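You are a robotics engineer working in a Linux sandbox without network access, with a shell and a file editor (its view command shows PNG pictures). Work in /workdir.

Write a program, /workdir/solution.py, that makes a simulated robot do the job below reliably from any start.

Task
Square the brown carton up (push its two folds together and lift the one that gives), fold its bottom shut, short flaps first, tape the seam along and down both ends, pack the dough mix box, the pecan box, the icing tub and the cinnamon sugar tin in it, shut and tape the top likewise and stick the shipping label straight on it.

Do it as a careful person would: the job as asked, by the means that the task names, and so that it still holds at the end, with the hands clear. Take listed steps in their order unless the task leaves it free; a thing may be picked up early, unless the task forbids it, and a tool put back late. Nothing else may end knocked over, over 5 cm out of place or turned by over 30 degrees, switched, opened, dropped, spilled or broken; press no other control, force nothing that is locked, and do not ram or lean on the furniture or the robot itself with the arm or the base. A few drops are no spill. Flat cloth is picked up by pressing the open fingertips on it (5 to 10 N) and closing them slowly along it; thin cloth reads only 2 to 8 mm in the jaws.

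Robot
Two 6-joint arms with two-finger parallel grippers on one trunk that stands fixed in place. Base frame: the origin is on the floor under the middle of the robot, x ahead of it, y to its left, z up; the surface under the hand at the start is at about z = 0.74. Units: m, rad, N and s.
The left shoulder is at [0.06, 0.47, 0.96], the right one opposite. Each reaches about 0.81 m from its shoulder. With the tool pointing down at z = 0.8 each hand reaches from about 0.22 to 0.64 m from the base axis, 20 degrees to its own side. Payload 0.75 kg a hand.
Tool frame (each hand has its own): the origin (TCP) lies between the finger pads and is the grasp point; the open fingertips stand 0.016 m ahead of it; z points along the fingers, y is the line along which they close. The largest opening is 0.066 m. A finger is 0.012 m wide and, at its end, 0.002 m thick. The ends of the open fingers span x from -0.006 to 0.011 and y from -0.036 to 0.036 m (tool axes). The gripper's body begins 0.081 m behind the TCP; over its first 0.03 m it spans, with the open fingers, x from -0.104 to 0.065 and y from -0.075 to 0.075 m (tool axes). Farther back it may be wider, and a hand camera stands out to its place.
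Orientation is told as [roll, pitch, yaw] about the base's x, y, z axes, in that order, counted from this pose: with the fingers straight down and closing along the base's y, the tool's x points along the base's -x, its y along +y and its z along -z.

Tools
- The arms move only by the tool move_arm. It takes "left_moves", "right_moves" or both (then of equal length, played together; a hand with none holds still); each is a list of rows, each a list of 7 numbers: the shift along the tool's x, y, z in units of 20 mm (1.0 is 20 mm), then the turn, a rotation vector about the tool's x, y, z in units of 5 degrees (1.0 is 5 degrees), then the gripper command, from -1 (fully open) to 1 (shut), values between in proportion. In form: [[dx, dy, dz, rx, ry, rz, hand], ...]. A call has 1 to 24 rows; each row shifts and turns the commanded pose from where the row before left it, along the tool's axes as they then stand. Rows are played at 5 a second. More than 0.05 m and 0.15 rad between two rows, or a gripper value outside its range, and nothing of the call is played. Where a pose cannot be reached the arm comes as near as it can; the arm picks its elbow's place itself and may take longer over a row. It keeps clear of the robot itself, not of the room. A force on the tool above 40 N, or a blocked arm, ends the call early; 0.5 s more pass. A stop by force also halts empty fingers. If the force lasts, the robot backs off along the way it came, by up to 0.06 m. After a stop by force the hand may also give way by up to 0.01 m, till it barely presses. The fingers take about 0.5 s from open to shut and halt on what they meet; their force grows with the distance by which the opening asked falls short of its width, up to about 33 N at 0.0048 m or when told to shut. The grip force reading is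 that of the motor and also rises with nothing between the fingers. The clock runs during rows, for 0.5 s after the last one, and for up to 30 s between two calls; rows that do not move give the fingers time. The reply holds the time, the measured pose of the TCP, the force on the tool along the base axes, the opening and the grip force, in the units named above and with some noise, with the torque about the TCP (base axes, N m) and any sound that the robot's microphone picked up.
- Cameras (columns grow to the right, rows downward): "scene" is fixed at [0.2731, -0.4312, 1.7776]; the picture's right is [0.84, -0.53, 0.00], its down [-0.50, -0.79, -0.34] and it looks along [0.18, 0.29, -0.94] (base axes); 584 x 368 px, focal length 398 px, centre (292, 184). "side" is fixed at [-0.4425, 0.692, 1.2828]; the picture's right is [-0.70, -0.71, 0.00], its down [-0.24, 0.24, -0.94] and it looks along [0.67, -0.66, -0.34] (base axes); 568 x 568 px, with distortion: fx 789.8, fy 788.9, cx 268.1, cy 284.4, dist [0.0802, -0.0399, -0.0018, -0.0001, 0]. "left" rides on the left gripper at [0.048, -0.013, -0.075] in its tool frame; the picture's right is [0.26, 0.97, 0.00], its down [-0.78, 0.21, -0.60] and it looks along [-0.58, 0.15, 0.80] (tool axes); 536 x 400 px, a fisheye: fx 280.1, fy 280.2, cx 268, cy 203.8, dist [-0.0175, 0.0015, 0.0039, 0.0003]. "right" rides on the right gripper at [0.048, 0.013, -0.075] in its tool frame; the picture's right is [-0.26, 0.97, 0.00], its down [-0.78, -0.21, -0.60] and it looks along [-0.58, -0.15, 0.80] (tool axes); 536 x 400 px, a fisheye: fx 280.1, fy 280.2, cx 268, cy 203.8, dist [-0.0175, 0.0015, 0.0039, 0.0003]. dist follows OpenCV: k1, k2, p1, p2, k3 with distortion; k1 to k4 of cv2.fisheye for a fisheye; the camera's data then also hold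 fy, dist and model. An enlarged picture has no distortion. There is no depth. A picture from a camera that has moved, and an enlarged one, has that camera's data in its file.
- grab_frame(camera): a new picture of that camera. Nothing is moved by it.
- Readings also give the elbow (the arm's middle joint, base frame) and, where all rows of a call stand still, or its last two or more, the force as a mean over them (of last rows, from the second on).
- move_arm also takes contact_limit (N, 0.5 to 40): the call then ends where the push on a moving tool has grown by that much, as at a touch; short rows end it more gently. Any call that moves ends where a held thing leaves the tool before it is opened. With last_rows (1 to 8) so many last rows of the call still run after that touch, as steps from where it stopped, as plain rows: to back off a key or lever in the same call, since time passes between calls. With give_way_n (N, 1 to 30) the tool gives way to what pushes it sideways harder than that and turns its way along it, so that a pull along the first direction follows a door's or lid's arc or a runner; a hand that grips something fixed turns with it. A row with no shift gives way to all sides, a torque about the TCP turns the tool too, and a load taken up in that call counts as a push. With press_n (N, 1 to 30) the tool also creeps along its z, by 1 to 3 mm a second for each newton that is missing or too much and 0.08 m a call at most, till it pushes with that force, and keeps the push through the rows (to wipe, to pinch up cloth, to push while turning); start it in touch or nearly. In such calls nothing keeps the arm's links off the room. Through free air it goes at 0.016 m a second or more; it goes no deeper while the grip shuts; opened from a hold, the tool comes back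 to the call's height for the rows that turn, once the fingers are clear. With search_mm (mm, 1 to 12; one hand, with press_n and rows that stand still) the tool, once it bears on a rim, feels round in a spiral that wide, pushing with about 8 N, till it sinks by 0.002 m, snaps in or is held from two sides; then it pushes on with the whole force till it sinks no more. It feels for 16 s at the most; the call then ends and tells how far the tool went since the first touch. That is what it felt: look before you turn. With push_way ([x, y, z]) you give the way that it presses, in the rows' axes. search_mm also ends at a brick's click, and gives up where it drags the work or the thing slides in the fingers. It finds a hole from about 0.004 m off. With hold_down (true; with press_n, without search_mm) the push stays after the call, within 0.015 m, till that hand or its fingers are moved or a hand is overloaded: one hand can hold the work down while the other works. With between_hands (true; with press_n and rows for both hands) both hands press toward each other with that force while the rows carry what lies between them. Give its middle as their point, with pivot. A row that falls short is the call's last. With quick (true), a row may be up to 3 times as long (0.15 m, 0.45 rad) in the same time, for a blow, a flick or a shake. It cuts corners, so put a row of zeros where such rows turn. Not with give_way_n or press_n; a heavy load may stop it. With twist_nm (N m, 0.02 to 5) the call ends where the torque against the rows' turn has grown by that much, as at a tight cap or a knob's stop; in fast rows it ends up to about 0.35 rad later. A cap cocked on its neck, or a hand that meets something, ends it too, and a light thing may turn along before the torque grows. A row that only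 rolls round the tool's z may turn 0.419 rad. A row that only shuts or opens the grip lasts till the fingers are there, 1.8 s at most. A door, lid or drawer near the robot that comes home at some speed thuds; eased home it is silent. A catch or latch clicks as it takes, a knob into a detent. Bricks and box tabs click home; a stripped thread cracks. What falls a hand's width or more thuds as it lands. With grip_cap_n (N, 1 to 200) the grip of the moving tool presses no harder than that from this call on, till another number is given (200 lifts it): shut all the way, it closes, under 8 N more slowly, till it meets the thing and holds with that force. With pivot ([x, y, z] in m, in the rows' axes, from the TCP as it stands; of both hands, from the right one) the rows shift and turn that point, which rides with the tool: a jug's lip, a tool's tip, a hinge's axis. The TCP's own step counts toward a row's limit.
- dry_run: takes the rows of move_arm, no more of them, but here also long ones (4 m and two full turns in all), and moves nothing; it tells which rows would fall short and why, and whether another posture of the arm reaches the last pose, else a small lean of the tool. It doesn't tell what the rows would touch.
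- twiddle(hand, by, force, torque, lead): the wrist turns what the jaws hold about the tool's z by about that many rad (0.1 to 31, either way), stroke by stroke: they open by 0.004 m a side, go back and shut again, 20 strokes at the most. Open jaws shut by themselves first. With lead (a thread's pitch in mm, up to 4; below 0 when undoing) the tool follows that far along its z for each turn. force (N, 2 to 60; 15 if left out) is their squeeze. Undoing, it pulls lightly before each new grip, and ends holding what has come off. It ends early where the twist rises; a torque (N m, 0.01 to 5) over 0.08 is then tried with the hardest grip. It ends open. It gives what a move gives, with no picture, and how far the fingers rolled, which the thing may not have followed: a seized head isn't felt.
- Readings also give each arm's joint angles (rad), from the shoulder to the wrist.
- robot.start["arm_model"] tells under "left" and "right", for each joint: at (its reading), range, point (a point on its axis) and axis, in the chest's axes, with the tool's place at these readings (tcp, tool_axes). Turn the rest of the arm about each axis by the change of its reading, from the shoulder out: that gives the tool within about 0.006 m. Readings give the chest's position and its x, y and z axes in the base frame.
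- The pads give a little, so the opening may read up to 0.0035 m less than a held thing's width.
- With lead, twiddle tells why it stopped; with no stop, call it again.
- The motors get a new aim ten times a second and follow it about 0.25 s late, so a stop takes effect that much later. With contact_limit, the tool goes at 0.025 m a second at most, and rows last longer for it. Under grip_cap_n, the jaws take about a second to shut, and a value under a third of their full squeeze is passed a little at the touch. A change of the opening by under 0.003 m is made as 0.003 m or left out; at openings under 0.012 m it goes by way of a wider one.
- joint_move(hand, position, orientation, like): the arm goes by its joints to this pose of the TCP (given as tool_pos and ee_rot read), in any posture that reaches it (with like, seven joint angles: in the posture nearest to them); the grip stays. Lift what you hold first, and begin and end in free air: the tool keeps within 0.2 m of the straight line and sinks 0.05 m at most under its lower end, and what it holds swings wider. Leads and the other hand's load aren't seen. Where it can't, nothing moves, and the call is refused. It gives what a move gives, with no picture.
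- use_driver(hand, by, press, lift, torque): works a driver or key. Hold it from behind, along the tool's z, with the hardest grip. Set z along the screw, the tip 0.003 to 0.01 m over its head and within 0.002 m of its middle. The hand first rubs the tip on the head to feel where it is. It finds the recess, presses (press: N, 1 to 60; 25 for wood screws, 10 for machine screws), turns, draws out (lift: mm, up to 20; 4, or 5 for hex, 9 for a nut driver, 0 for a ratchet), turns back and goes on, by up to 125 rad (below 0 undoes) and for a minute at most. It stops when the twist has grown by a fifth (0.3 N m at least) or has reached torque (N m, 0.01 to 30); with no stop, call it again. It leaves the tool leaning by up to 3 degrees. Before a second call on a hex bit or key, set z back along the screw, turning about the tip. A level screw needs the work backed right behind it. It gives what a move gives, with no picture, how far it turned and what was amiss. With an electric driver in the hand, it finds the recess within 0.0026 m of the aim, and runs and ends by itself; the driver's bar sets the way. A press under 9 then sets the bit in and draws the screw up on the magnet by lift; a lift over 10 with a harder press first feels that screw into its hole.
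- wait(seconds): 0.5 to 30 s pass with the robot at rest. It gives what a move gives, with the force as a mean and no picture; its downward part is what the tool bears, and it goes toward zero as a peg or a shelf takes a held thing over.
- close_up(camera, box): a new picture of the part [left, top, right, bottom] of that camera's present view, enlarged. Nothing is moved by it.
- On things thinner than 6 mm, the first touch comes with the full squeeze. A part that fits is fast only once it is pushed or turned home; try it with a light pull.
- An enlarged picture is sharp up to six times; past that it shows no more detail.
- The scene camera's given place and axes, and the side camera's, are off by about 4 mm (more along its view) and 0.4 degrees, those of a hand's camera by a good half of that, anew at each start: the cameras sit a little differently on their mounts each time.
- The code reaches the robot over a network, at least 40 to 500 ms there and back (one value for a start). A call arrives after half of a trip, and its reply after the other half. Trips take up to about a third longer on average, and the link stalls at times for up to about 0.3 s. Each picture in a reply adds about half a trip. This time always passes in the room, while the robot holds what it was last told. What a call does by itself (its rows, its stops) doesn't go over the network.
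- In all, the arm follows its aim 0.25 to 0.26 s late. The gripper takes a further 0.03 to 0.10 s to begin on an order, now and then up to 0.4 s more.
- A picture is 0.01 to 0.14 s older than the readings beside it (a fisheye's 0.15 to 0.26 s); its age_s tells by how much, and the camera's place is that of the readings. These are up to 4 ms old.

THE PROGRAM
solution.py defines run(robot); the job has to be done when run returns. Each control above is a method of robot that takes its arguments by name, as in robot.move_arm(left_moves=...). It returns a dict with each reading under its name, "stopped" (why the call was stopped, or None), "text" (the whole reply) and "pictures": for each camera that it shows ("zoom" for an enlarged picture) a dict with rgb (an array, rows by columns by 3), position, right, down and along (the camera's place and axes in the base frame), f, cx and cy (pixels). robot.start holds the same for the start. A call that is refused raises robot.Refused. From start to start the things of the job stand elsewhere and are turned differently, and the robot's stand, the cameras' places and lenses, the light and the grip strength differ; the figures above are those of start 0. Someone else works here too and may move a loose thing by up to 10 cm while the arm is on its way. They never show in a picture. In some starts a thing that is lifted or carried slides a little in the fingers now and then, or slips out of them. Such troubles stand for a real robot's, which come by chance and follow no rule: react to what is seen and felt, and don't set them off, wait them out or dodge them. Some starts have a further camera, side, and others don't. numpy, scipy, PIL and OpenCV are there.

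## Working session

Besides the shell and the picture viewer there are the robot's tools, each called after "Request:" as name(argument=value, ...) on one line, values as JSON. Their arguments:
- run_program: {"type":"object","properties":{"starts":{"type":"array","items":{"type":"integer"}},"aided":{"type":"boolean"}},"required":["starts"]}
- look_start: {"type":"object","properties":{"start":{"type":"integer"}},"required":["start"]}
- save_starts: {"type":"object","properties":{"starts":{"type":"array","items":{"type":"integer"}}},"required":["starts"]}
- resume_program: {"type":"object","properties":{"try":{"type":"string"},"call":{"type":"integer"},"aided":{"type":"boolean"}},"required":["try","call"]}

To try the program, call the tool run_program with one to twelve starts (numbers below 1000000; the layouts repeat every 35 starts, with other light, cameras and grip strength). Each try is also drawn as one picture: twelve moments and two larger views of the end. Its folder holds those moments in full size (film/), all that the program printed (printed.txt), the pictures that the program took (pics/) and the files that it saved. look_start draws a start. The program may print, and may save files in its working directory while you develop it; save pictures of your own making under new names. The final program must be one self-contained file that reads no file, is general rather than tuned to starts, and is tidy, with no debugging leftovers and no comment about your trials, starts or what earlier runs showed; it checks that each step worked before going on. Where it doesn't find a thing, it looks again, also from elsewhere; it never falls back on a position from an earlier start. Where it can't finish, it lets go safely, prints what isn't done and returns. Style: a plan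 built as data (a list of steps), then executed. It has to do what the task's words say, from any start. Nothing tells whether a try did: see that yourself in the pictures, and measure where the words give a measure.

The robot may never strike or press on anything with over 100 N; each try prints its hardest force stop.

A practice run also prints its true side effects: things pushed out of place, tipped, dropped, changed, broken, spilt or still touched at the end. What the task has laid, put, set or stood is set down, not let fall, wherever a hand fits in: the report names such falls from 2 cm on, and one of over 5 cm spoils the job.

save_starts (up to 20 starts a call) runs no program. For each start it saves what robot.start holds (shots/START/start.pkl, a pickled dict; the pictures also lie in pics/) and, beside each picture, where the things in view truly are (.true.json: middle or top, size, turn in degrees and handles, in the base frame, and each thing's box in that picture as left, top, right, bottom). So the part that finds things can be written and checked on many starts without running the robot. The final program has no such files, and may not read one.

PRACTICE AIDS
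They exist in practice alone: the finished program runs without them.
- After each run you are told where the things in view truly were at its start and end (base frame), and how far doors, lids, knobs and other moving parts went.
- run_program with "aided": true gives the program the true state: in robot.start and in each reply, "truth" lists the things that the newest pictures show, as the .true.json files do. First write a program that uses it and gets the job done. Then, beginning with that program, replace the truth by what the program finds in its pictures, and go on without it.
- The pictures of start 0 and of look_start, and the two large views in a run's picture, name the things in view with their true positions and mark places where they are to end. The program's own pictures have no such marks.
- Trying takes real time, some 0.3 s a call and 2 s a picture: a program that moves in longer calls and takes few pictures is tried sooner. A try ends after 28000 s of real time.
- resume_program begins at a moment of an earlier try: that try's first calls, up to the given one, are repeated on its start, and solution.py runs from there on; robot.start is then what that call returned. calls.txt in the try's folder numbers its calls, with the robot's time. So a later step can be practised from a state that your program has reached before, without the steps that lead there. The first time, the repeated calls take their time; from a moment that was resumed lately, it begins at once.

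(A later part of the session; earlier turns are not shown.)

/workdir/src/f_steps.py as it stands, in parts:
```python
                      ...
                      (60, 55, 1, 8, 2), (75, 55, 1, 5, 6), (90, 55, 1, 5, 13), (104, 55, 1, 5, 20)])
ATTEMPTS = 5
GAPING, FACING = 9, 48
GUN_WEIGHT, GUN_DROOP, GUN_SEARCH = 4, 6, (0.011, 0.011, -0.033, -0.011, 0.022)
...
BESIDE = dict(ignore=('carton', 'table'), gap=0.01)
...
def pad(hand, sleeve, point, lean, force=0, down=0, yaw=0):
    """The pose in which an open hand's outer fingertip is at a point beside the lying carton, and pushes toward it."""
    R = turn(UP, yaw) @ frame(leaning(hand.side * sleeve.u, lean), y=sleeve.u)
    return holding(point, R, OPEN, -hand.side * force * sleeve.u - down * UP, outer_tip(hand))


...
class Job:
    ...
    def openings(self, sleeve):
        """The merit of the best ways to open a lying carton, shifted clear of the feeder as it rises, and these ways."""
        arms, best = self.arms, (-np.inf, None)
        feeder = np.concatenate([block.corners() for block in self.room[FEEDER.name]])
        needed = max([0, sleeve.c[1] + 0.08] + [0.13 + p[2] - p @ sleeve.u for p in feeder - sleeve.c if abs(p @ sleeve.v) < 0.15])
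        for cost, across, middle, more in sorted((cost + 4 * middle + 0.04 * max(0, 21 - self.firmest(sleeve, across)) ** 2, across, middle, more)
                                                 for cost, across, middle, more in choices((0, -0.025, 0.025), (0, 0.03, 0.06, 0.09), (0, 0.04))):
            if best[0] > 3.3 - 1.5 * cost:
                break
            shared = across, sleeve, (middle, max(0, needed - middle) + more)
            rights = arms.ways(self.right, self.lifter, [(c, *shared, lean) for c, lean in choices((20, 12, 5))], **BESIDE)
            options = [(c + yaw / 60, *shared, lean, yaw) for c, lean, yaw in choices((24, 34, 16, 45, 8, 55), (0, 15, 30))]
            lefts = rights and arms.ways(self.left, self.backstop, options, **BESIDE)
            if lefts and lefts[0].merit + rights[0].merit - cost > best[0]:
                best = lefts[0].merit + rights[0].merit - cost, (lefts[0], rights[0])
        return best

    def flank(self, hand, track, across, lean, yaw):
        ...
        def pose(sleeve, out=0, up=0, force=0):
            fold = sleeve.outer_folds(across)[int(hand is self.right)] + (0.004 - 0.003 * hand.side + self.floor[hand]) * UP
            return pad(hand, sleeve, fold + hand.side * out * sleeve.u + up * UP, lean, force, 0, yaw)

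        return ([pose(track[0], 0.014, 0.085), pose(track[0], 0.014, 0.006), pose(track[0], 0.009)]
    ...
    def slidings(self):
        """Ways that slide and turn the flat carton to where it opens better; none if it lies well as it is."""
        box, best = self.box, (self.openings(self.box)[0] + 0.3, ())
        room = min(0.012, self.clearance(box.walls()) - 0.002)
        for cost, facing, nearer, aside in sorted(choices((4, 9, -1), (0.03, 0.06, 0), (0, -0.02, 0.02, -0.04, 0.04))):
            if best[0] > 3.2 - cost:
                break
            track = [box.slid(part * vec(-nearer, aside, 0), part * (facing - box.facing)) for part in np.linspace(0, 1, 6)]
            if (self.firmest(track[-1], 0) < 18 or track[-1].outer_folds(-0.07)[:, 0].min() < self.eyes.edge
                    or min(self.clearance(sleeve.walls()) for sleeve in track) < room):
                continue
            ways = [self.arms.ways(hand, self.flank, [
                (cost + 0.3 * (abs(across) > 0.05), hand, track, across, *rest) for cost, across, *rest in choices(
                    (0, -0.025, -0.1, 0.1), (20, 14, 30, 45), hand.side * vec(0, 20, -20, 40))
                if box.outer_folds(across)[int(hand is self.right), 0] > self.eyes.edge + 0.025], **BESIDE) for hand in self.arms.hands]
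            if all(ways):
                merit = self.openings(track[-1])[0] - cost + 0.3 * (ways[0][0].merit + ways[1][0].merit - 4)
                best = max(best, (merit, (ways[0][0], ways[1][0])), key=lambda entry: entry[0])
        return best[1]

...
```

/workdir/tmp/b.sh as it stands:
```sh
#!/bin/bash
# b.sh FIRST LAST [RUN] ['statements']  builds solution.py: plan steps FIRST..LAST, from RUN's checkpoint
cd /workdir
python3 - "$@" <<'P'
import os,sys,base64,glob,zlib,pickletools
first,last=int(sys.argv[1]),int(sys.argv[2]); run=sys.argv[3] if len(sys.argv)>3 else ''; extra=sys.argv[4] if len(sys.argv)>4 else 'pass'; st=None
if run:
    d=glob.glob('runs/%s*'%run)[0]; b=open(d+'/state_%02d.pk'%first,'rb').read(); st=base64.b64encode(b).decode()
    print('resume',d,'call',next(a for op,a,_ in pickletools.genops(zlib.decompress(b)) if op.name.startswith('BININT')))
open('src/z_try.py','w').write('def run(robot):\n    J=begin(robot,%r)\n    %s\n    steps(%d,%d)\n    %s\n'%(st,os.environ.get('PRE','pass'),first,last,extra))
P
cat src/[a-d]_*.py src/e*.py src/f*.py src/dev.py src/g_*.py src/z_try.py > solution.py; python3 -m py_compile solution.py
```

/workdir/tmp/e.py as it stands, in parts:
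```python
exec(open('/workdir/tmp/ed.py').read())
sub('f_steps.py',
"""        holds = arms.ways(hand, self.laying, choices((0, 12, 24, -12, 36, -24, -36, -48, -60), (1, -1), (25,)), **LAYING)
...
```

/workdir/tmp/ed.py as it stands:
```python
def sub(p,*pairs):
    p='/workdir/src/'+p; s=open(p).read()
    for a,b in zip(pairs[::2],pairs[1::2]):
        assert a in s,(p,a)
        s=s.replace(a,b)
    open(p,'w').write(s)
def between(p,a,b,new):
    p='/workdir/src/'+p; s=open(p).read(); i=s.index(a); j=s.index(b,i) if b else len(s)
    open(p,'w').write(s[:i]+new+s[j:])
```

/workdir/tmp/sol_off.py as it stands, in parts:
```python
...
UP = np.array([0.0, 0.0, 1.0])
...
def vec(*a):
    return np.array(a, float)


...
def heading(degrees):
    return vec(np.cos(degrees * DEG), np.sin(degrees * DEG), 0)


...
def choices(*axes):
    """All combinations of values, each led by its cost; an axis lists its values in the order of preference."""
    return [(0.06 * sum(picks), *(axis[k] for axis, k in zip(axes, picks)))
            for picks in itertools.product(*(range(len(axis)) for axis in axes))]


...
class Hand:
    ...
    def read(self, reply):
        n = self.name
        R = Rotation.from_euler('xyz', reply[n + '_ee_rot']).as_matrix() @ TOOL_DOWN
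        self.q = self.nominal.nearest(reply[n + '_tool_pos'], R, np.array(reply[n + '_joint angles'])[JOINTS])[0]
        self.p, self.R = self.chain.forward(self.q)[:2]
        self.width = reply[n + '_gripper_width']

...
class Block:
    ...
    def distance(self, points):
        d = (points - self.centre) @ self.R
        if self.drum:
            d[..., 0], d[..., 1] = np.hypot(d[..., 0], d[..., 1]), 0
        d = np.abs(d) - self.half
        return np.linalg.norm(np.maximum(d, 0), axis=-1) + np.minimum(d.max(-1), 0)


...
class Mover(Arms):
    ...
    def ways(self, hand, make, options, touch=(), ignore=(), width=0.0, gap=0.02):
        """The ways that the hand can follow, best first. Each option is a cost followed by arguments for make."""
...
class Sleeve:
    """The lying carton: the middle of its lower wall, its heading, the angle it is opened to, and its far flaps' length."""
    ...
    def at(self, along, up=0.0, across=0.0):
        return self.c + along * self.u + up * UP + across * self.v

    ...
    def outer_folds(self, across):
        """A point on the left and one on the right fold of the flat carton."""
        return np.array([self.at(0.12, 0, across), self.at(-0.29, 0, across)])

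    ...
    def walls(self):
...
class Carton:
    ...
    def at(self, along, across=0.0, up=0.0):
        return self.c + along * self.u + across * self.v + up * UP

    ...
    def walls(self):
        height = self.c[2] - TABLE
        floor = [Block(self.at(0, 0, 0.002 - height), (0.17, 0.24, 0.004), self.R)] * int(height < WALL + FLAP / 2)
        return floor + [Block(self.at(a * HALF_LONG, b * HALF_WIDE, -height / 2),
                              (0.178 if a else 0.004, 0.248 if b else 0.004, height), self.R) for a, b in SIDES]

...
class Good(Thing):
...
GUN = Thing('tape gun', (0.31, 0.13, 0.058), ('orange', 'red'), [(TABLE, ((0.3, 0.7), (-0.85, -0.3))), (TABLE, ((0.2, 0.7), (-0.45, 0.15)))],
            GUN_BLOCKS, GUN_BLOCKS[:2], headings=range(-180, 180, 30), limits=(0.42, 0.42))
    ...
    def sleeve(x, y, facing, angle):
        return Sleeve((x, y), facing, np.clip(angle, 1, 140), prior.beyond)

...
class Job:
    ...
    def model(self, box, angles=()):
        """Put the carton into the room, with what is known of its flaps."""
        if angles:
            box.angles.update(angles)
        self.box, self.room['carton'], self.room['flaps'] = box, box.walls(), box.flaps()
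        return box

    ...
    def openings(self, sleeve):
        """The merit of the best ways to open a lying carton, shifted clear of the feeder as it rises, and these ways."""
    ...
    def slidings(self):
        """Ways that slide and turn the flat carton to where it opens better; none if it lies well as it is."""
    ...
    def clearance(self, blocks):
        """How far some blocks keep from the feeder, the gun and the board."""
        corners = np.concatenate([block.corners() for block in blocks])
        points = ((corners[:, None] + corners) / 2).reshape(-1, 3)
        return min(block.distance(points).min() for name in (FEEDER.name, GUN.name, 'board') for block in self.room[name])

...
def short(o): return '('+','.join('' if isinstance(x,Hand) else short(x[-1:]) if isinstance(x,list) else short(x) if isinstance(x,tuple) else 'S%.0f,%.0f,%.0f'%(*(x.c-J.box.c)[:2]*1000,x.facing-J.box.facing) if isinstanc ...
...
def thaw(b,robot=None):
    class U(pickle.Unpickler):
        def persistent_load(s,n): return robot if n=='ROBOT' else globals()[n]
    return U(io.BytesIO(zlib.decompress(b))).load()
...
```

View /workdir/tmp/a.png

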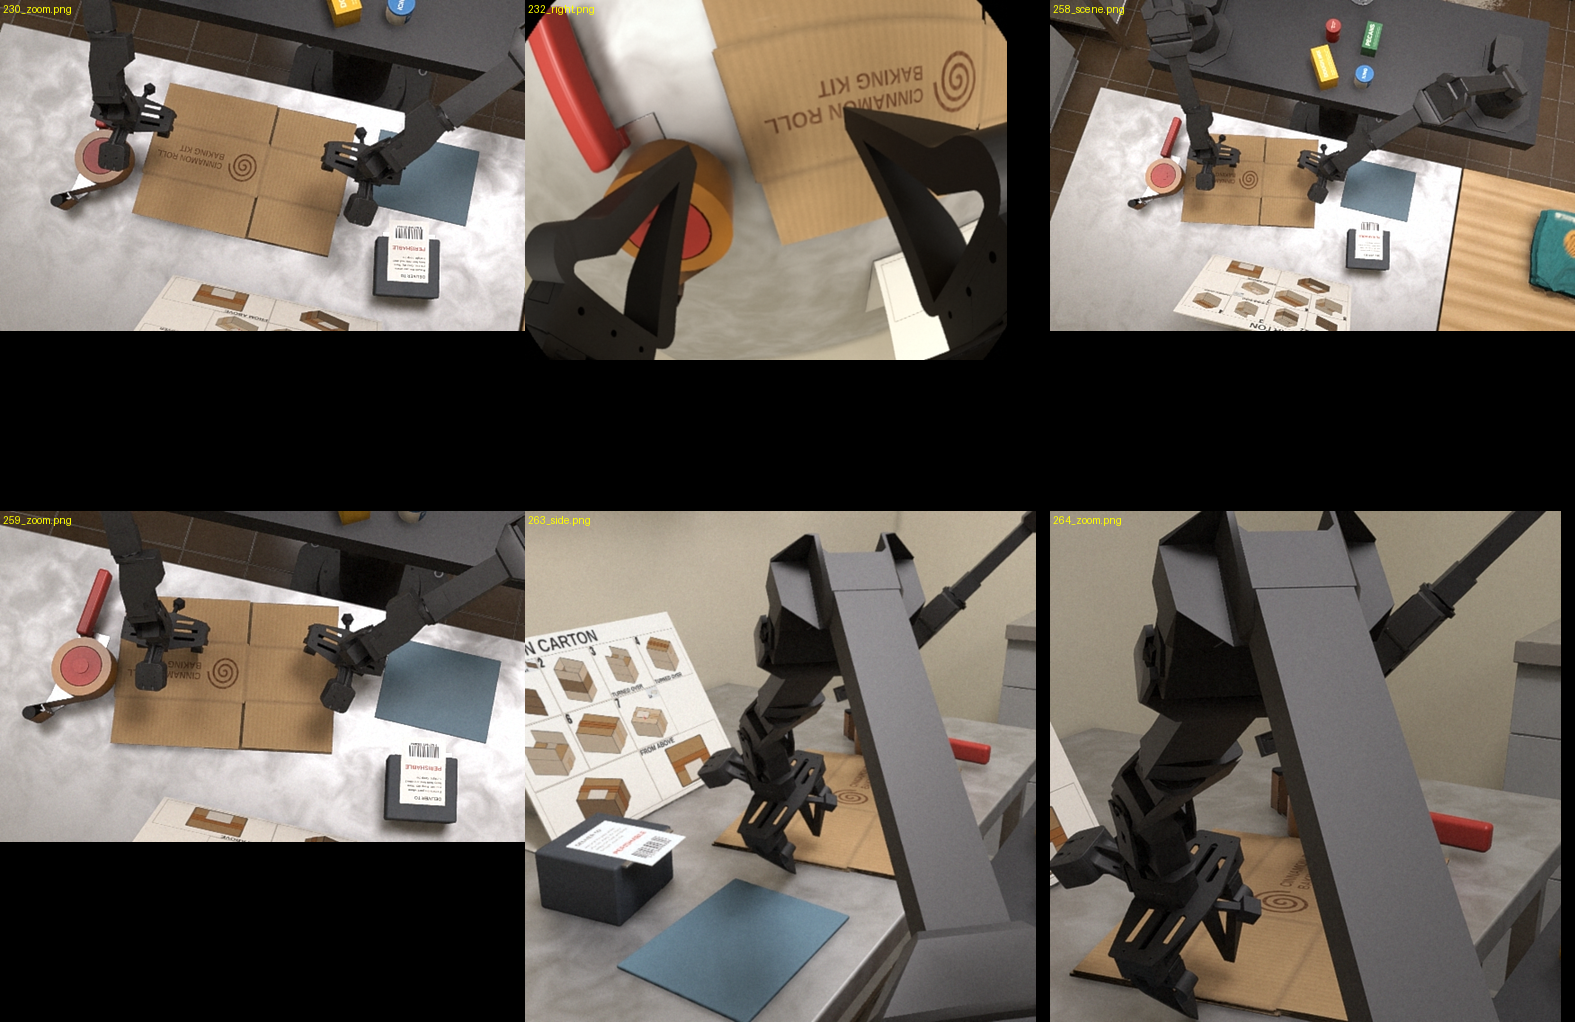

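```bash
cd /workdir; cat src/d_carton.py; sed -n 1,75p src/a_geom.py
```

```text
HALF_LONG, HALF_WIDE, WALL, FLAP = 0.122, 0.087, 0.111, 0.085
LEFT, RIGHT, FAR, NEAR = SIDES = (1, 0), (-1, 0), (0, 1), (0, -1)


def folds(angle):
    """The four folds of the carton's cross-section, from the middle of a long wall: along this wall, and away from it."""
    rise = 0.17 * vec(-np.cos(angle * DEG), np.sin(angle * DEG))
    return np.array([(0.12, 0), (-0.12, 0), rise - (0.12, 0), rise + (0.12, 0)])


class Sleeve:
    """The lying carton: the middle of its lower wall, its heading, the angle it is opened to, and its far flaps' length."""

    RADIUS = 0.33

    def __init__(self, centre, facing, angle, beyond=FLAP):
        self.c, self.facing, self.angle, self.beyond = vec(*centre[:2], TABLE), facing, angle, beyond
        self.v, self.u = heading(facing), heading(facing + 90)

    def at(self, along, up=0.0, across=0.0):
        return self.c + along * self.u + up * UP + across * self.v

    def middle(self):
        return self.at(-0.04, 0.05)

    def outer_folds(self, across):
        """A point on the left and one on the right fold of the flat carton."""
        return np.array([self.at(0.12, 0, across), self.at(-0.29, 0, across)])

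    def slid(self, shift, turned=0):
        """The carton shifted, and turned about the middle that it has while flat."""
        return Sleeve(self.at(-0.085) + shift + 0.085 * heading(self.facing + turned + 90), self.facing + turned, self.angle, self.beyond)

    def near(self, other):
        return abs(self.facing - other.facing) < 4 and np.all(np.abs((self.c - other.c) @ np.array([self.u, self.v]).T) < (0.007, 0.012))

    def walls(self):
        corners = [self.at(along, up + 0.004, (self.beyond - FLAP) / 2) for along, up in folds(self.angle)]
        blocks = []
        for a, b in zip(corners, corners[1:] + corners[:1]):
            along = unit(b - a)
            normal = np.cross(self.v, along)
            blocks.append(Block((a + b) / 2 + 0.002 * normal, (WALL + FLAP + self.beyond, np.linalg.norm(b - a), 0.004),
                                np.column_stack([self.v, along, normal])))
        return blocks

    def flaps(self):
        return []


class Carton:
    """The standing carton: the middle of its upper rim, its heading and the angles of its upper flaps (90 is shut)."""

    RADIUS = 0.28

    def __init__(self, centre, facing, angles=(0, 0, 0, 0)):
        self.c, self.facing, self.angles = np.array(centre, float), facing, dict(zip(SIDES, angles))
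        self.v, self.u = heading(facing), heading(facing + 90)
        self.R = np.column_stack([self.v, self.u, UP])

    def at(self, along, across=0.0, up=0.0):
        return self.c + along * self.u + across * self.v + up * UP

    def middle(self):
        return self.at(0, 0, -0.03)

    def near(self, other):
        return abs(self.facing - other.facing) < 5 and np.linalg.norm(self.c - other.c) < 0.012

    def tipped(self):
        """The shut carton, once it is laid on its far wall."""
        return Sleeve(self.at(0, 0.053), self.facing, 90, 0)

    def out(self, side):
        return side[0] * self.u + side[1] * self.v

    def flap(self, side, angle):
        """The middle of a flap's hinge, the direction from there to its edge, and its outer normal."""
        out, cos, sin = self.out(side), np.cos(angle * DEG), np.sin(angle * DEG)
        hinge = self.at(side[0] * HALF_LONG, side[1] * HALF_WIDE, -0.004 * abs(side[0]))
        return hinge, UP * cos - out * sin, out * cos + UP * sin

    def on(self, side, angle, radius, off=0.002):
        hinge, along, normal = self.flap(side, angle)
        return hinge + radius * along + off * normal

    def walls(self):
        height = self.c[2] - TABLE
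        floor = [Block(self.at(0, 0, 0.002 - height), (0.17, 0.24, 0.004), self.R)] * int(height < WALL + FLAP / 2)
        return floor + [Block(self.at(a * HALF_LONG, b * HALF_WIDE, -height / 2),
                              (0.178 if a else 0.004, 0.248 if b else 0.004, height), self.R) for a, b in SIDES]

    def flaps(self):
        blocks = []
        for side, angle in self.angles.items():
            hinge, along, normal = self.flap(side, angle)
            blocks.append(Block(hinge + FLAP / 2 * along, (FLAP, 0.162 if side[0] else 0.24, 0.004),
                                np.column_stack([along, np.cross(normal, along), normal])))
        return blocks
import contextlib
import copy
import itertools

import numpy as np
import cv2
from scipy.spatial.transform import Rotation
from scipy.spatial.distance import cdist

DEG = np.pi / 180
UP = np.array([0.0, 0.0, 1.0])
JOINTS = [0, 1, 3, 4, 5, 6]
TOOL_DOWN = np.diag([-1.0, 1.0, -1.0])


def vec(*a):
    return np.array(a, float)


def unit(v):
    v = np.asarray(v, float)
    return v / np.linalg.norm(v)


def turn(axis, degrees):
    return Rotation.from_rotvec(unit(axis) * degrees * DEG).as_matrix()


def rotvec(R):
    return Rotation.from_matrix(R).as_rotvec()


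def rotmat(v):
    return Rotation.from_rotvec(v).as_matrix()


def frame(z, y=None, x=None):
    """Tool axes with the fingers along z, and y (or x) as near the given direction as may be."""
    z = unit(z)
    if y is not None:
        y = unit(y - z * np.dot(y, z))
        x = np.cross(y, z)
    else:
        x = unit(x - z * np.dot(x, z))
        y = np.cross(z, x)
    return np.column_stack([x, y, z])


def heading(degrees):
    return vec(np.cos(degrees * DEG), np.sin(degrees * DEG), 0)


def leaning(toward, degrees):
    """The direction of fingers that point down while the wrist leans toward a side."""
    return -UP * np.cos(degrees * DEG) - toward * np.sin(degrees * DEG)


def choices(*axes):
    """All combinations of values, each led by its cost; an axis lists its values in the order of preference."""
    return [(0.06 * sum(picks), *(axis[k] for axis, k in zip(axes, picks)))
            for picks in itertools.product(*(range(len(axis)) for axis in axes))]


class Chain:
    """Closed-form kinematics of one arm, with its sizes taken from the robot's arm model."""

    def __init__(self, model, chest):
        at, limits = np.array(model['at'])[JOINTS], np.array(model['range'])[JOINTS]
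        points, axes = np.array(model['point'])[JOINTS] + chest, np.array(model['axis'])[JOINTS]
        self.shoulder, elbow, wrist = points[1], points[2], points[4]
        self.upper = np.linalg.norm(elbow - self.shoulder)
        self.fore = np.linalg.norm(wrist - elbow)
        self.palm = np.linalg.norm(np.array(model['tcp']) + chest - wrist)
        self.crook = np.arccos((elbow - self.shoulder)[2] / self.upper) * np.sign(
            np.dot(elbow - self.shoulder, np.cross(axes[1], UP))) - at[1]
```

```bash
cd /workdir; cat > tmp/t_213.txt <<'P'
n,J0=thaw(open('../runs/134_start213/state_05.pk','rb').read())
J=J0; J.arms.robot=Rb; E=J.eyes; J.floor={J.left:0,J.right:0}; J.seen=True
print(E.places, E.edge)
for c,f in (((0.453,-0.087),0.6),((0.435,-0.126),10.6)):
    J.model(Sleeve(vec(*c,0)+0.085*heading(f+90)*1,f,1)); print('box',J.box.c,J.box.outer_folds(0),'clear',J.clearance(J.box.walls()))
    m,w=J.openings(J.box); print('open',m,w and [x.option[-2:] for x in w])
    ws=J.slidings(); print('slide',[short(x.option) for x in ws])
P
S='[3]' SOL=sol_off.py python3 tmp/off.py "$(cat tmp/t_213.txt)"; grep Sleeve runs/134_start213/log.txt | head -2; grep -n "def keep" -A3 src/dev.py | head -3 >/dev/null; grep -i -A12 'truly\|true' runs/134_start213/printed.txt | head -5
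```

```text
{'carton': (array([ 0.4534, -0.1729,  0.74  ]), np.float64(0.6)), 'tape gun': (array([ 0.4711, -0.461 ,  0.74  ]), np.float64(0.39999999999999986)), 'label feeder': (array([0.5791, 0.1824, 0.74  ]), np.float64(9.299999999999999)), 'dough mix box': (array([ 0.09 , -0.06 ,  0.833]), 30), 'pecan box': (array([-0.04 ,  0.06 ,  0.833]), 0), 'icing tub': (array([0.09 , 0.06 , 0.833]), 30), 'cinnamon sugar tin': (array([-0.04 , -0.06 ,  0.833]), 0)} 0.27000000000000013
box [ 0.4521 -0.002   0.74  ] [[ 0.4509  0.118   0.74  ]
 [ 0.4551 -0.292   0.74  ]] clear -0.0025
open -inf None
slide []
box [ 0.4194 -0.0425  0.74  ] [[ 0.3973  0.0755  0.74  ]
 [ 0.4727 -0.3275  0.74  ]] clear 0.0007616710417363004
open -inf None
slide ['(,(S-20,-39,-7),-0.1,20,0)', '(,(S-20,-39,-7),0,20,-0)']
3  |9000  14s
   Sleeve [ 0.453 -0.087  0.6    1.   ] [0.96 0.02 0.1 ] | BOX457,-83,742/y-89/t0
   Sleeve [ 0.454 -0.087  0.6    1.   ] [0.92 0.01 0.03] | BOX457,-83,742/y-89/t0
```

```bash
cd /workdir; sed -i 's/+0.085\*heading(f+90)\*1//' tmp/t_213.txt; S='[3]' SOL=sol_off.py python3 tmp/off.py "$(cat tmp/t_213.txt)" | tail -9; cat tmp/sweep.txt
```

```text
box [ 0.453 -0.087  0.74 ] [[ 0.4517  0.033   0.74  ]
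 [ 0.456  -0.377   0.74  ]] clear 0.03658286511903165
open 3.257882540724751 [(24, 0), ((0, np.float64(0.045124883995960534)), 5)]
slide []
box [ 0.435 -0.126  0.74 ] [[ 0.4129 -0.008   0.74  ]
 [ 0.4883 -0.4111  0.74  ]] clear -0.006966909094338149
open -inf None
slide []
3  |9000  11s
rng=np.random.default_rng(s+int(os.environ.get("SEED",0))); J.attempt=0
def stage(tag,f):
    n=len(OUT); APART[:]=9,''
    try: f(); ms=[float(x) for o in OUT[n:] if o[0]!='!' for x in __import__('re').findall(r'\)(-?\d\.\d)',o)]; bad=[o for o in OUT[n:] if o[0]=="!" and tag!="tape"]; r=('%s%.1f'%(tag,min(ms)) if ms and min(ms)<0.8 else '')+(' %s%s'%(tag,bad[0]) if bad else '')+(' %s apart%.0f'%(tag,APART[0]*1000) if APART[0]<0 else '')
    except Unfinished as e: r=tag+' UNF '+str(e)[:30]
    del OUT[n:]
    if r: OUT.append(r)
def reset():
    J.holding_shut=J.taped=False; J.gun_place=None
    for h in J.arms.hands: h.carry(); put(h,Pose(*h.chain.forward(PARK)[:2],OPEN),PARK)
    E.find(GUN)
for rep in range(int(os.environ.get("REP",2))):
    d=(rng.uniform(-0.01,0.03),rng.uniform(-0.015,0.015),rng.uniform(-4,6)); OUT.append('B(%.0f,%.0f,%.0f)'%(d[0]*1000,d[1]*1000,d[2]))
    for g in GOODS: E.note(g,g.waiting,60)
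    reset(); stood(0.937,(0,0,0,0),d); J.seen=True
    stage('fold',lambda:(J.fold_short(),J.fold_long())); stage('tape',lambda:(J.fetch_gun(),J.tape(),J.return_gun(),J.check_tape()))
    reset(); stood(0.937,(90,90,90,90),d); J.seen=True
    stage('swivel',J.swivel); stage('tip',J.tip_over); stage('stand',J.stand_up)
    d=(rng.uniform(-0.012,0.012),rng.uniform(-0.012,0.012),rng.uniform(-5,5)); OUT.append('T(%.0f,%.0f,%.0f)'%(d[0]*1000,d[1]*1000,d[2]))
    reset(); stood(0.853,(0,0,0,0),d); J.seen=True
    stage('splay',J.splay)
    for g in GOODS: stage(g.name[:3],lambda:J.pack(g)); J.room.pop(g.name,0); J.right.carry()
    stage('fold',lambda:(J.fold_short(),J.fold_long())); stage('tape',lambda:(J.fetch_gun(),J.tape(),J.return_gun(),J.check_tape()))
    reset(); stood(0.853,(90,90,90,90),d); J.seen=True
    stage('label',lambda:(J.fetch_label(),J.lay_label(),J.smooth_label()))
```

```bash
cd /workdir; python3 - <<'P'
exec(open('/workdir/tmp/ed.py').read())
sub('f_steps.py',"for c, lean in choices((20, 12, 5))], **BESIDE)","for c, lean in ((0, 20), (0.15, 16), (0.6, 12))], **BESIDE)",
'''            return pad(hand, sleeve, fold + hand.side * out * sleeve.u + up * UP, lean, force, 0, yaw)
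''','''            return pad(hand, sleeve, fold + hand.side * (out + 0.004 * (not lean)) * sleeve.u + up * UP, lean, force, 0, yaw)
''',
'''            ways = [self.arms.ways(hand, self.flank, [
                (cost + 0.3 * (abs(across) > 0.05), hand, track, across, *rest) for cost, across, *rest in choices(
                    (0, -0.025, -0.1, 0.1), (20, 14, 30, 45), hand.side * vec(0, 20, -20, 40))
                if box.outer_folds(across)[int(hand is self.right), 0] > self.eyes.edge + 0.025], **BESIDE) for hand in self.arms.hands]
''','''            ways = [self.arms.ways(hand, self.flank, [
                (cost + 0.3 * (abs(across) > 0.05) + 0.3 * (not lean), hand, track, across, lean, hand.side * yaw)
                for cost, across, lean, yaw in FLANKS
                if box.outer_folds(across)[int(hand is self.right), 0] > self.eyes.edge + 0.025], **BESIDE) for hand in self.arms.hands]
''',
"choices((4, 9, -1), (0.03, 0.06, 0), (0, -0.02, 0.02, -0.04, 0.04))","choices((4, 9, -1), (0.03, 0.06, 0, -0.02), (0, -0.02, 0.02, -0.04, 0.04, 0.06))",
"ATTEMPTS = 5\n","""# Where along a fold a hand may push the flat carton, and how it leans and turns.
FLANKS = choices((0, -0.025, -0.1, 0.1), (20, 14, 30, 45), (0, 20, -20, 40)) + choices((0, -0.05, -0.1, 0.1, -0.13), (0,), (90, -90))
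ATTEMPTS = 5
""")
P
tmp/b.sh 0 21; cp solution.py tmp/sol_off.py; S='[3]' SOL=sol_off.py python3 tmp/off.py "$(cat tmp/t_213.txt)" | tail -9
cat > tmp/t_sq.txt <<'P'
J.floor={J.left:0,J.right:0}; J.seen=True
g=min(b.distance(np.array([J.box.at(-0.29,0.005,a) for a in np.linspace(-0.14,0.14,15)])).min() for b in J.room[GUN.name]); OUT.append('gun%.0f'%(g*1000))
ws=J.slidings(); OUT.append(str([short(x.option) for x in ws]))
if ws: J.box=ws[0].option[1][-1]
m,w=J.openings(J.box); OUT.append('%.1f %s'%(m,w and [(x.option[0],x.option[3:]) for x in w]))
P
(S='range(0,35,2)' SOL=sol_off.py python3 tmp/off.py "$(cat tmp/t_sq.txt)" > tmp/o1.txt &  S='range(1,35,2)' SOL=sol_off.py python3 tmp/off.py "$(cat tmp/t_sq.txt)" > tmp/o2.txt; wait); sort -n tmp/o1.txt tmp/o2.txt | cut -c1-150
```

```text
box [ 0.453 -0.087  0.74 ] [[ 0.4517  0.033   0.74  ]
 [ 0.456  -0.377   0.74  ]] clear 0.03658286511903165
open 2.8771995223220204 [(24, 0), ((0, np.float64(0.045124883995960534)), 16)]
slide ['(,(S-35,-0,3),-0.025,20,0)', '(,(S-35,-0,3),-0.025,20,-20)']
box [ 0.435 -0.126  0.74 ] [[ 0.4129 -0.008   0.74  ]
 [ 0.4883 -0.4111  0.74  ]] clear -0.006966909094338149
open -inf None
slide ['(,(S-20,21,-7),-0.025,20,0)', '(,(S-20,21,-7),-0.13,0,90)']
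3  |9000  4s
0 gun73 ['(,(S-43,19,9),-0.025,45,40)', '(,(S-43,19,9),0,20,0)'] 3.5 [(-0.025, (45, 0)), (-0.025, (20,))] |9000  6s
1 gun43 [] 3.1 [(0, (24, 0)), (0, (20,))] |9000  0s
2 gun65 ['(,(S-36,-0,4),-0.1,30,20)', '(,(S-36,-0,4),0,20,0)'] 3.5 [(-0.025, (45, 0)), (-0.025, (20,))] |9000  1s
3 gun24 [] 3.0 [(-0.025, (24, 0)), (-0.025, (16,))] |9000  0s
4 gun71 [] 3.1 [(-0.025, (24, 0)), (-0.025, (20,))] |9000  0s
5 gun68 ['(,(S-54,2,16),-0.1,30,0)', '(,(S-54,2,16),0,20,0)'] 3.3 [(-0.025, (24, 0)), (-0.025, (20,))] |9000  0s
6 gun64 [] 3.3 [(0, (24, 0)), (0, (20,))] |9000  0s
7 gun78 ['(,(S-52,1,15),-0.1,30,40)', '(,(S-52,1,15),0,20,0)'] 3.5 [(-0.025, (45, 0)), (-0.025, (20,))] |9000  0s
8 gun15 ['(,(S-56,-18,18),-0.1,30,40)', '(,(S-56,-18,18),-0.025,20,0)'] 3.6 [(-0.025, (45, 0)), (-0.025, (20,))] |9000  1s
9 gun-1 [] 3.5 [(-0.025, (45, 0)), (-0.025, (20,))] |9000  0s
10 gun88 ['(,(S-85,16,40),-0.1,30,40)', '(,(S-85,16,40),0,20,20)'] 3.9 [(0, (34, 0)), (0, (20,))] |9000  1s
11 gun69 [] 2.6 [(0, (24, 0)), (0, (20,))] |9000  8s
12 gun55 ['(,(S-88,-17,19),-0.1,20,20)', '(,(S-88,-17,19),0,20,0)'] 3.7 [(0, (34, 0)), (0, (20,))] |9000  4s
13 gun12 ['(,(S-17,2,-9),-0.025,30,0)', '(,(S-17,2,-9),-0.1,20,0)'] 3.9 [(0, (34, 0)), (0, (20,))] |9000  1s
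14 gun38 ['(,(S-11,4,-13),-0.025,30,0)', '(,(S-11,4,-13),-0.025,20,-40)'] 3.7 [(0, (45, 0)), (0, (20,))] |9000  1s
15 gun58 [] 3.0 [(-0.025, (45, 0)), (-0.025, (20,))] |9000  0s
16 gun125 [] 3.8 [(-0.025, (24, 0)), (-0.025, (20,))] |9000  0s
17 gun64 [] 3.3 [(-0.025, (24, 0)), (-0.025, (20,))] |9000  0s
18 gun39 ['(,(S-73,60,9),-0.1,45,0)', '(,(S-73,60,9),0,20,0)'] 3.8 [(0, (45, 0)), (0, (20,))] |9000  20s
19 gun32 ['(,(S-46,0,11),-0.1,30,0)', '(,(S-46,0,11),0,20,0)'] 3.7 [(-0.025, (34, 0)), (-0.025, (20,))] |9000  0s
20 gun24 ['(,(S-59,0,-1),-0.025,45,0)', '(,(S-59,0,-1),-0.1,20,0)'] 3.6 [(-0.025, (24, 0)), (-0.025, (20,))] |9000  1s
21 gun65 [] 3.6 [(0, (45, 0)), (0, (20,))] |9000  0s
22 gun69 ['(,(S-34,6,-18),-0.025,45,-20)', '(,(S-34,6,-18),0,20,0)'] 3.7 [(0, (45, 0)), (0, (20,))] |9000  1s
23 gun33 ['(,(S-71,8,29),-0.1,20,40)', '(,(S-71,8,29),0,20,0)'] 4.0 [(0, (24, 0)), (0, (20,))] |9000  1s
24 gun125 [] 3.4 [(0, (24, 0)), (0, (20,))] |9000  0s
25 gun22 ['(,(S-55,2,17),-0.025,30,40)', '(,(S-55,2,17),0,20,0)'] 3.4 [(0, (24, 0)), (0, (20,))] |9000  0s
26 gun39 ['(,(S-78,1,12),-0.025,45,0)', '(,(S-78,1,12),-0.025,20,-20)'] 3.6 [(-0.025, (24, 0)), (-0.025, (16,))] |9000  2s
27 gun61 [] 3.0 [(-0.025, (24, 0)), (-0.025, (20,))] |9000  0s
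28 gun23 ['(,(S-51,1,14),-0.1,20,20)', '(,(S-51,1,14),0,20,0)'] 3.8 [(0, (34, 0)), (0, (20,))] |9000  0s
29 gun25 ['(,(S-45,-20,10),-0.1,30,20)', '(,(S-45,-20,10),0,20,0)'] 3.6 [(-0.025, (45, 0)), (-0.025, (20,))] |9000  1s
30 gun106 ['(,(S-39,24,-15),-0.025,45,0)', '(,(S-39,24,-15),-0.025,20,0)'] 3.2 [(-0.025, (45, 0)), (-0.025, (20,))] |9000  2s
31 gun20 ['(,(S-34,26,-18),-0.025,45,0)', '(,(S-34,26,-18),0,14,0)'] 2.8 [(-0.025, (45, 0)), (-0.025, (20,))] |9000  2s
32 gun55 [] 3.8 [(0, (34, 0)), (0, (20,))] |9000  0s
33 gun66 [] 3.3 [(-0.025, (24, 15)), (-0.025, (20,))] |9000  0s
34 gun93 [] 2.8 [(-0.025, (55, 0)), (-0.025, (20,))] |9000  2s
```

```bash
cd /workdir; sed -n '/== 8/,$p' runs/134_start239/log.txt | cut -c1-200 | tail -32; sed -n '470,482p' runs/134_start239/calls.txt | cut -c1-200; ls runs/134_start239/pics | grep png | tail -32 | tr '\n' ' '; grep -l 'left the tool' runs/1[23]*/printed.txt | while read f; do echo $f; grep 'left the tool' $f | cut -c1-150; done
```

```text
failed #478 |r e[0 0 0] F[ 0  1 -5] w0.0  *thud GUN-404,-368,-151/t90
   Carton [ 0.412 -0.184 52.96  90.    90.    90.    90.   ] [0.94 0.03 0.09] | BOX357,-261,881/y-37/t90 lw92
   tape gun [ 0.5168 -0.7479 95.9   ] 0.38 0.06
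   tape gun [  0.5219  -0.7453 103.7   ] 0.38 0.06
    (0, 0, 5) fl1 room 0.04@4 q5 48@2 jump 0.33 gap -36@2 ['carton', 'flaps'] q[ 42  21  86 173 -72  94]
    (0, 0, 5) fl0 room 0.61@2 q5 51@2 jump 0.33 gap -36@2 ['carton', 'flaps'] q[ 42  35  96  -9  51 -83]
    (-7, 0, 5) fl0 room 0.60@2 q5 52@2 jump 0.33 gap -36@2 ['carton', 'flaps'] q[ 42  36  95  -8  52 -76]
    (-7, 0, 5) fl1 room 0.04@4 q5 48@2 jump 0.33 gap -36@2 ['carton', 'flaps'] q[ 42  21  86 173 -73 101]
UNF #509 the right hand has no free way within its reach @ return_gun:1955 take_gun:1807 reach_for:1692 plan:1804 choose:2181 choose:500
failed #510 |l e[ 0 -1  1] F[-1  5 -2] w66.1   lb90 lw92
   Carton [ 0.413 -0.185 53.44  90.    90.    90.    90.   ] [0.94 0.03 0.09] | BOX357,-261,881/y-37/t90 lw92
    (7, 0, 5) fl1 room 0.04@4 q5 47@2 jump 0.33 gap -36@2 ['carton', 'flaps'] q[ 41  21  86 173 -71  86]
    (7, 0, 5) fl0 room 0.60@2 q5 51@2 jump 0.33 gap -36@2 ['carton', 'flaps'] q[ 41  35  96  -9  51 -91]
    (0, 0, 5) fl1 room 0.04@4 q5 48@2 jump 0.32 gap -36@2 ['carton', 'flaps'] q[ 41  21  85 173 -72  93]
    (0, 0, 5) fl0 room 0.60@2 q5 52@2 jump 0.32 gap -36@2 ['carton', 'flaps'] q[ 41  36  95  -9  52 -84]
UNF #530 the right hand has no free way within its reach @ return_gun:1955 take_gun:1807 reach_for:1692 plan:1804 choose:2181 choose:500
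failed #531   GUN-407,-363,-151/t90
   Carton [ 0.415 -0.185 54.4   90.    90.    90.    90.   ] [0.94 0.03 0.09] | BOX357,-261,881/y-37/t90 lw92
    (0, 0, 5) fl1 room 0.04@4 q5 48@2 jump 0.33 gap -36@2 ['carton', 'flaps'] q[ 41  21  86 173 -72  93]
    (0, 0, 5) fl0 room 0.60@2 q5 52@2 jump 0.33 gap -36@2 ['carton', 'flaps'] q[ 41  36  95  -9  52 -84]
    (-7, 0, 5) fl1 room 0.04@4 q5 49@2 jump 0.32 gap -36@2 ['carton', 'flaps'] q[ 41  22  85 173 -73 100]
    (-7, 0, 5) fl0 room 0.59@2 q5 53@2 jump 0.32 gap -36@2 ['carton', 'flaps'] q[ 41  36  94  -8  53 -77]
UNF #551 the right hand has no free way within its reach @ return_gun:1955 take_gun:1807 reach_for:1692 plan:1804 choose:2181 choose:500
failed #552 |l e[-1 -1  1] F[-1  4 -2] w66.1   GUN-414,-354,-151/t90
   Carton [ 0.415 -0.185 54.4   90.    90.    90.    90.   ] [0.93 0.03 0.09] | BOX357,-261,881/y-37/t90 lw92
    (-7, 0, 5) fl1 room 0.04@4 q5 49@2 jump 0.32 gap -36@2 ['carton', 'flaps'] q[ 41  22  85 173 -73 100]
    (-7, 0, 5) fl0 room 0.59@2 q5 53@2 jump 0.32 gap -36@2 ['carton', 'flaps'] q[ 41  36  95  -8  53 -77]
    (0, 0, 5) fl1 room 0.04@4 q5 48@2 jump 0.33 gap -36@2 ['carton', 'flaps'] q[ 41  21  86 173 -72  93]
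    (0, 0, 5) fl0 room 0.60@2 q5 52@2 jump 0.33 gap -36@2 ['carton', 'flaps'] q[ 41  36  95  -9  52 -84]
UNF #572 the right hand has no free way within its reach @ return_gun:1955 take_gun:1807 reach_for:1692 plan:1804 choose:2181 choose:500
failed #573 |l e[-1 -1  1] F[-1  7 -4] w66.1   
GAVE UP tape the bottom
470 684.2 s move_arm
471 687.6 s move_arm
472 689.0 s joint_move
473 690.4 s joint_move
474 691.9 s joint_move
475 693.7 s joint_move
476 695.2 s joint_move
477 697.2 s joint_move
478 697.5 s close_up
479 698.8 s move_arm
480 700.1 s move_arm
481 702.8 s move_arm
482 704.0 s move_arm
549_zoom.png 551_right.png 552_zoom.png 554_right.png 555_zoom.png 558_right.png 559_zoom.png 560_zoom.png 566_zoom.png 571_left.png 574_right.png 576_right.png 577_zoom.png 580_right.png 581_zoom.png 582_zoom.png 588_zoom.png 592_left.png 595_right.png 597_right.png 598_zoom.png 601_right.png 602_zoom.png 603_zoom.png 610_zoom.png 614_left.png 617_right.png 619_right.png 620_zoom.png 623_right.png 624_zoom.png 625_zoom.png runs/124_start58/printed.txt
585 the right arm was stopped on its way: stopped (right hand): the held thing left the tool; the commanded pose is now the measured one
runs/128_start128/printed.txt
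529 a move was stopped: stopped in row 8 (right hand): the held thing left the tool; the commanded pose is now the measured one
runs/128_start145/printed.txt
117 a move was stopped: stopped in row 5 (left hand): the held thing left the tool; the commanded pose is now the measured one
runs/129_start112/printed.txt
115 the left arm was stopped on its way: stopped (left hand): the held thing left the tool; the commanded pose is now the measured one
runs/129_start145/printed.txt
696 the right arm was stopped on its way: stopped (right hand): the held thing left the tool; the commanded pose is now the measured one
runs/134_start239/printed.txt
477 the right arm was stopped on its way: stopped (right hand): the held thing left the tool; the commanded pose is now the measured one
```

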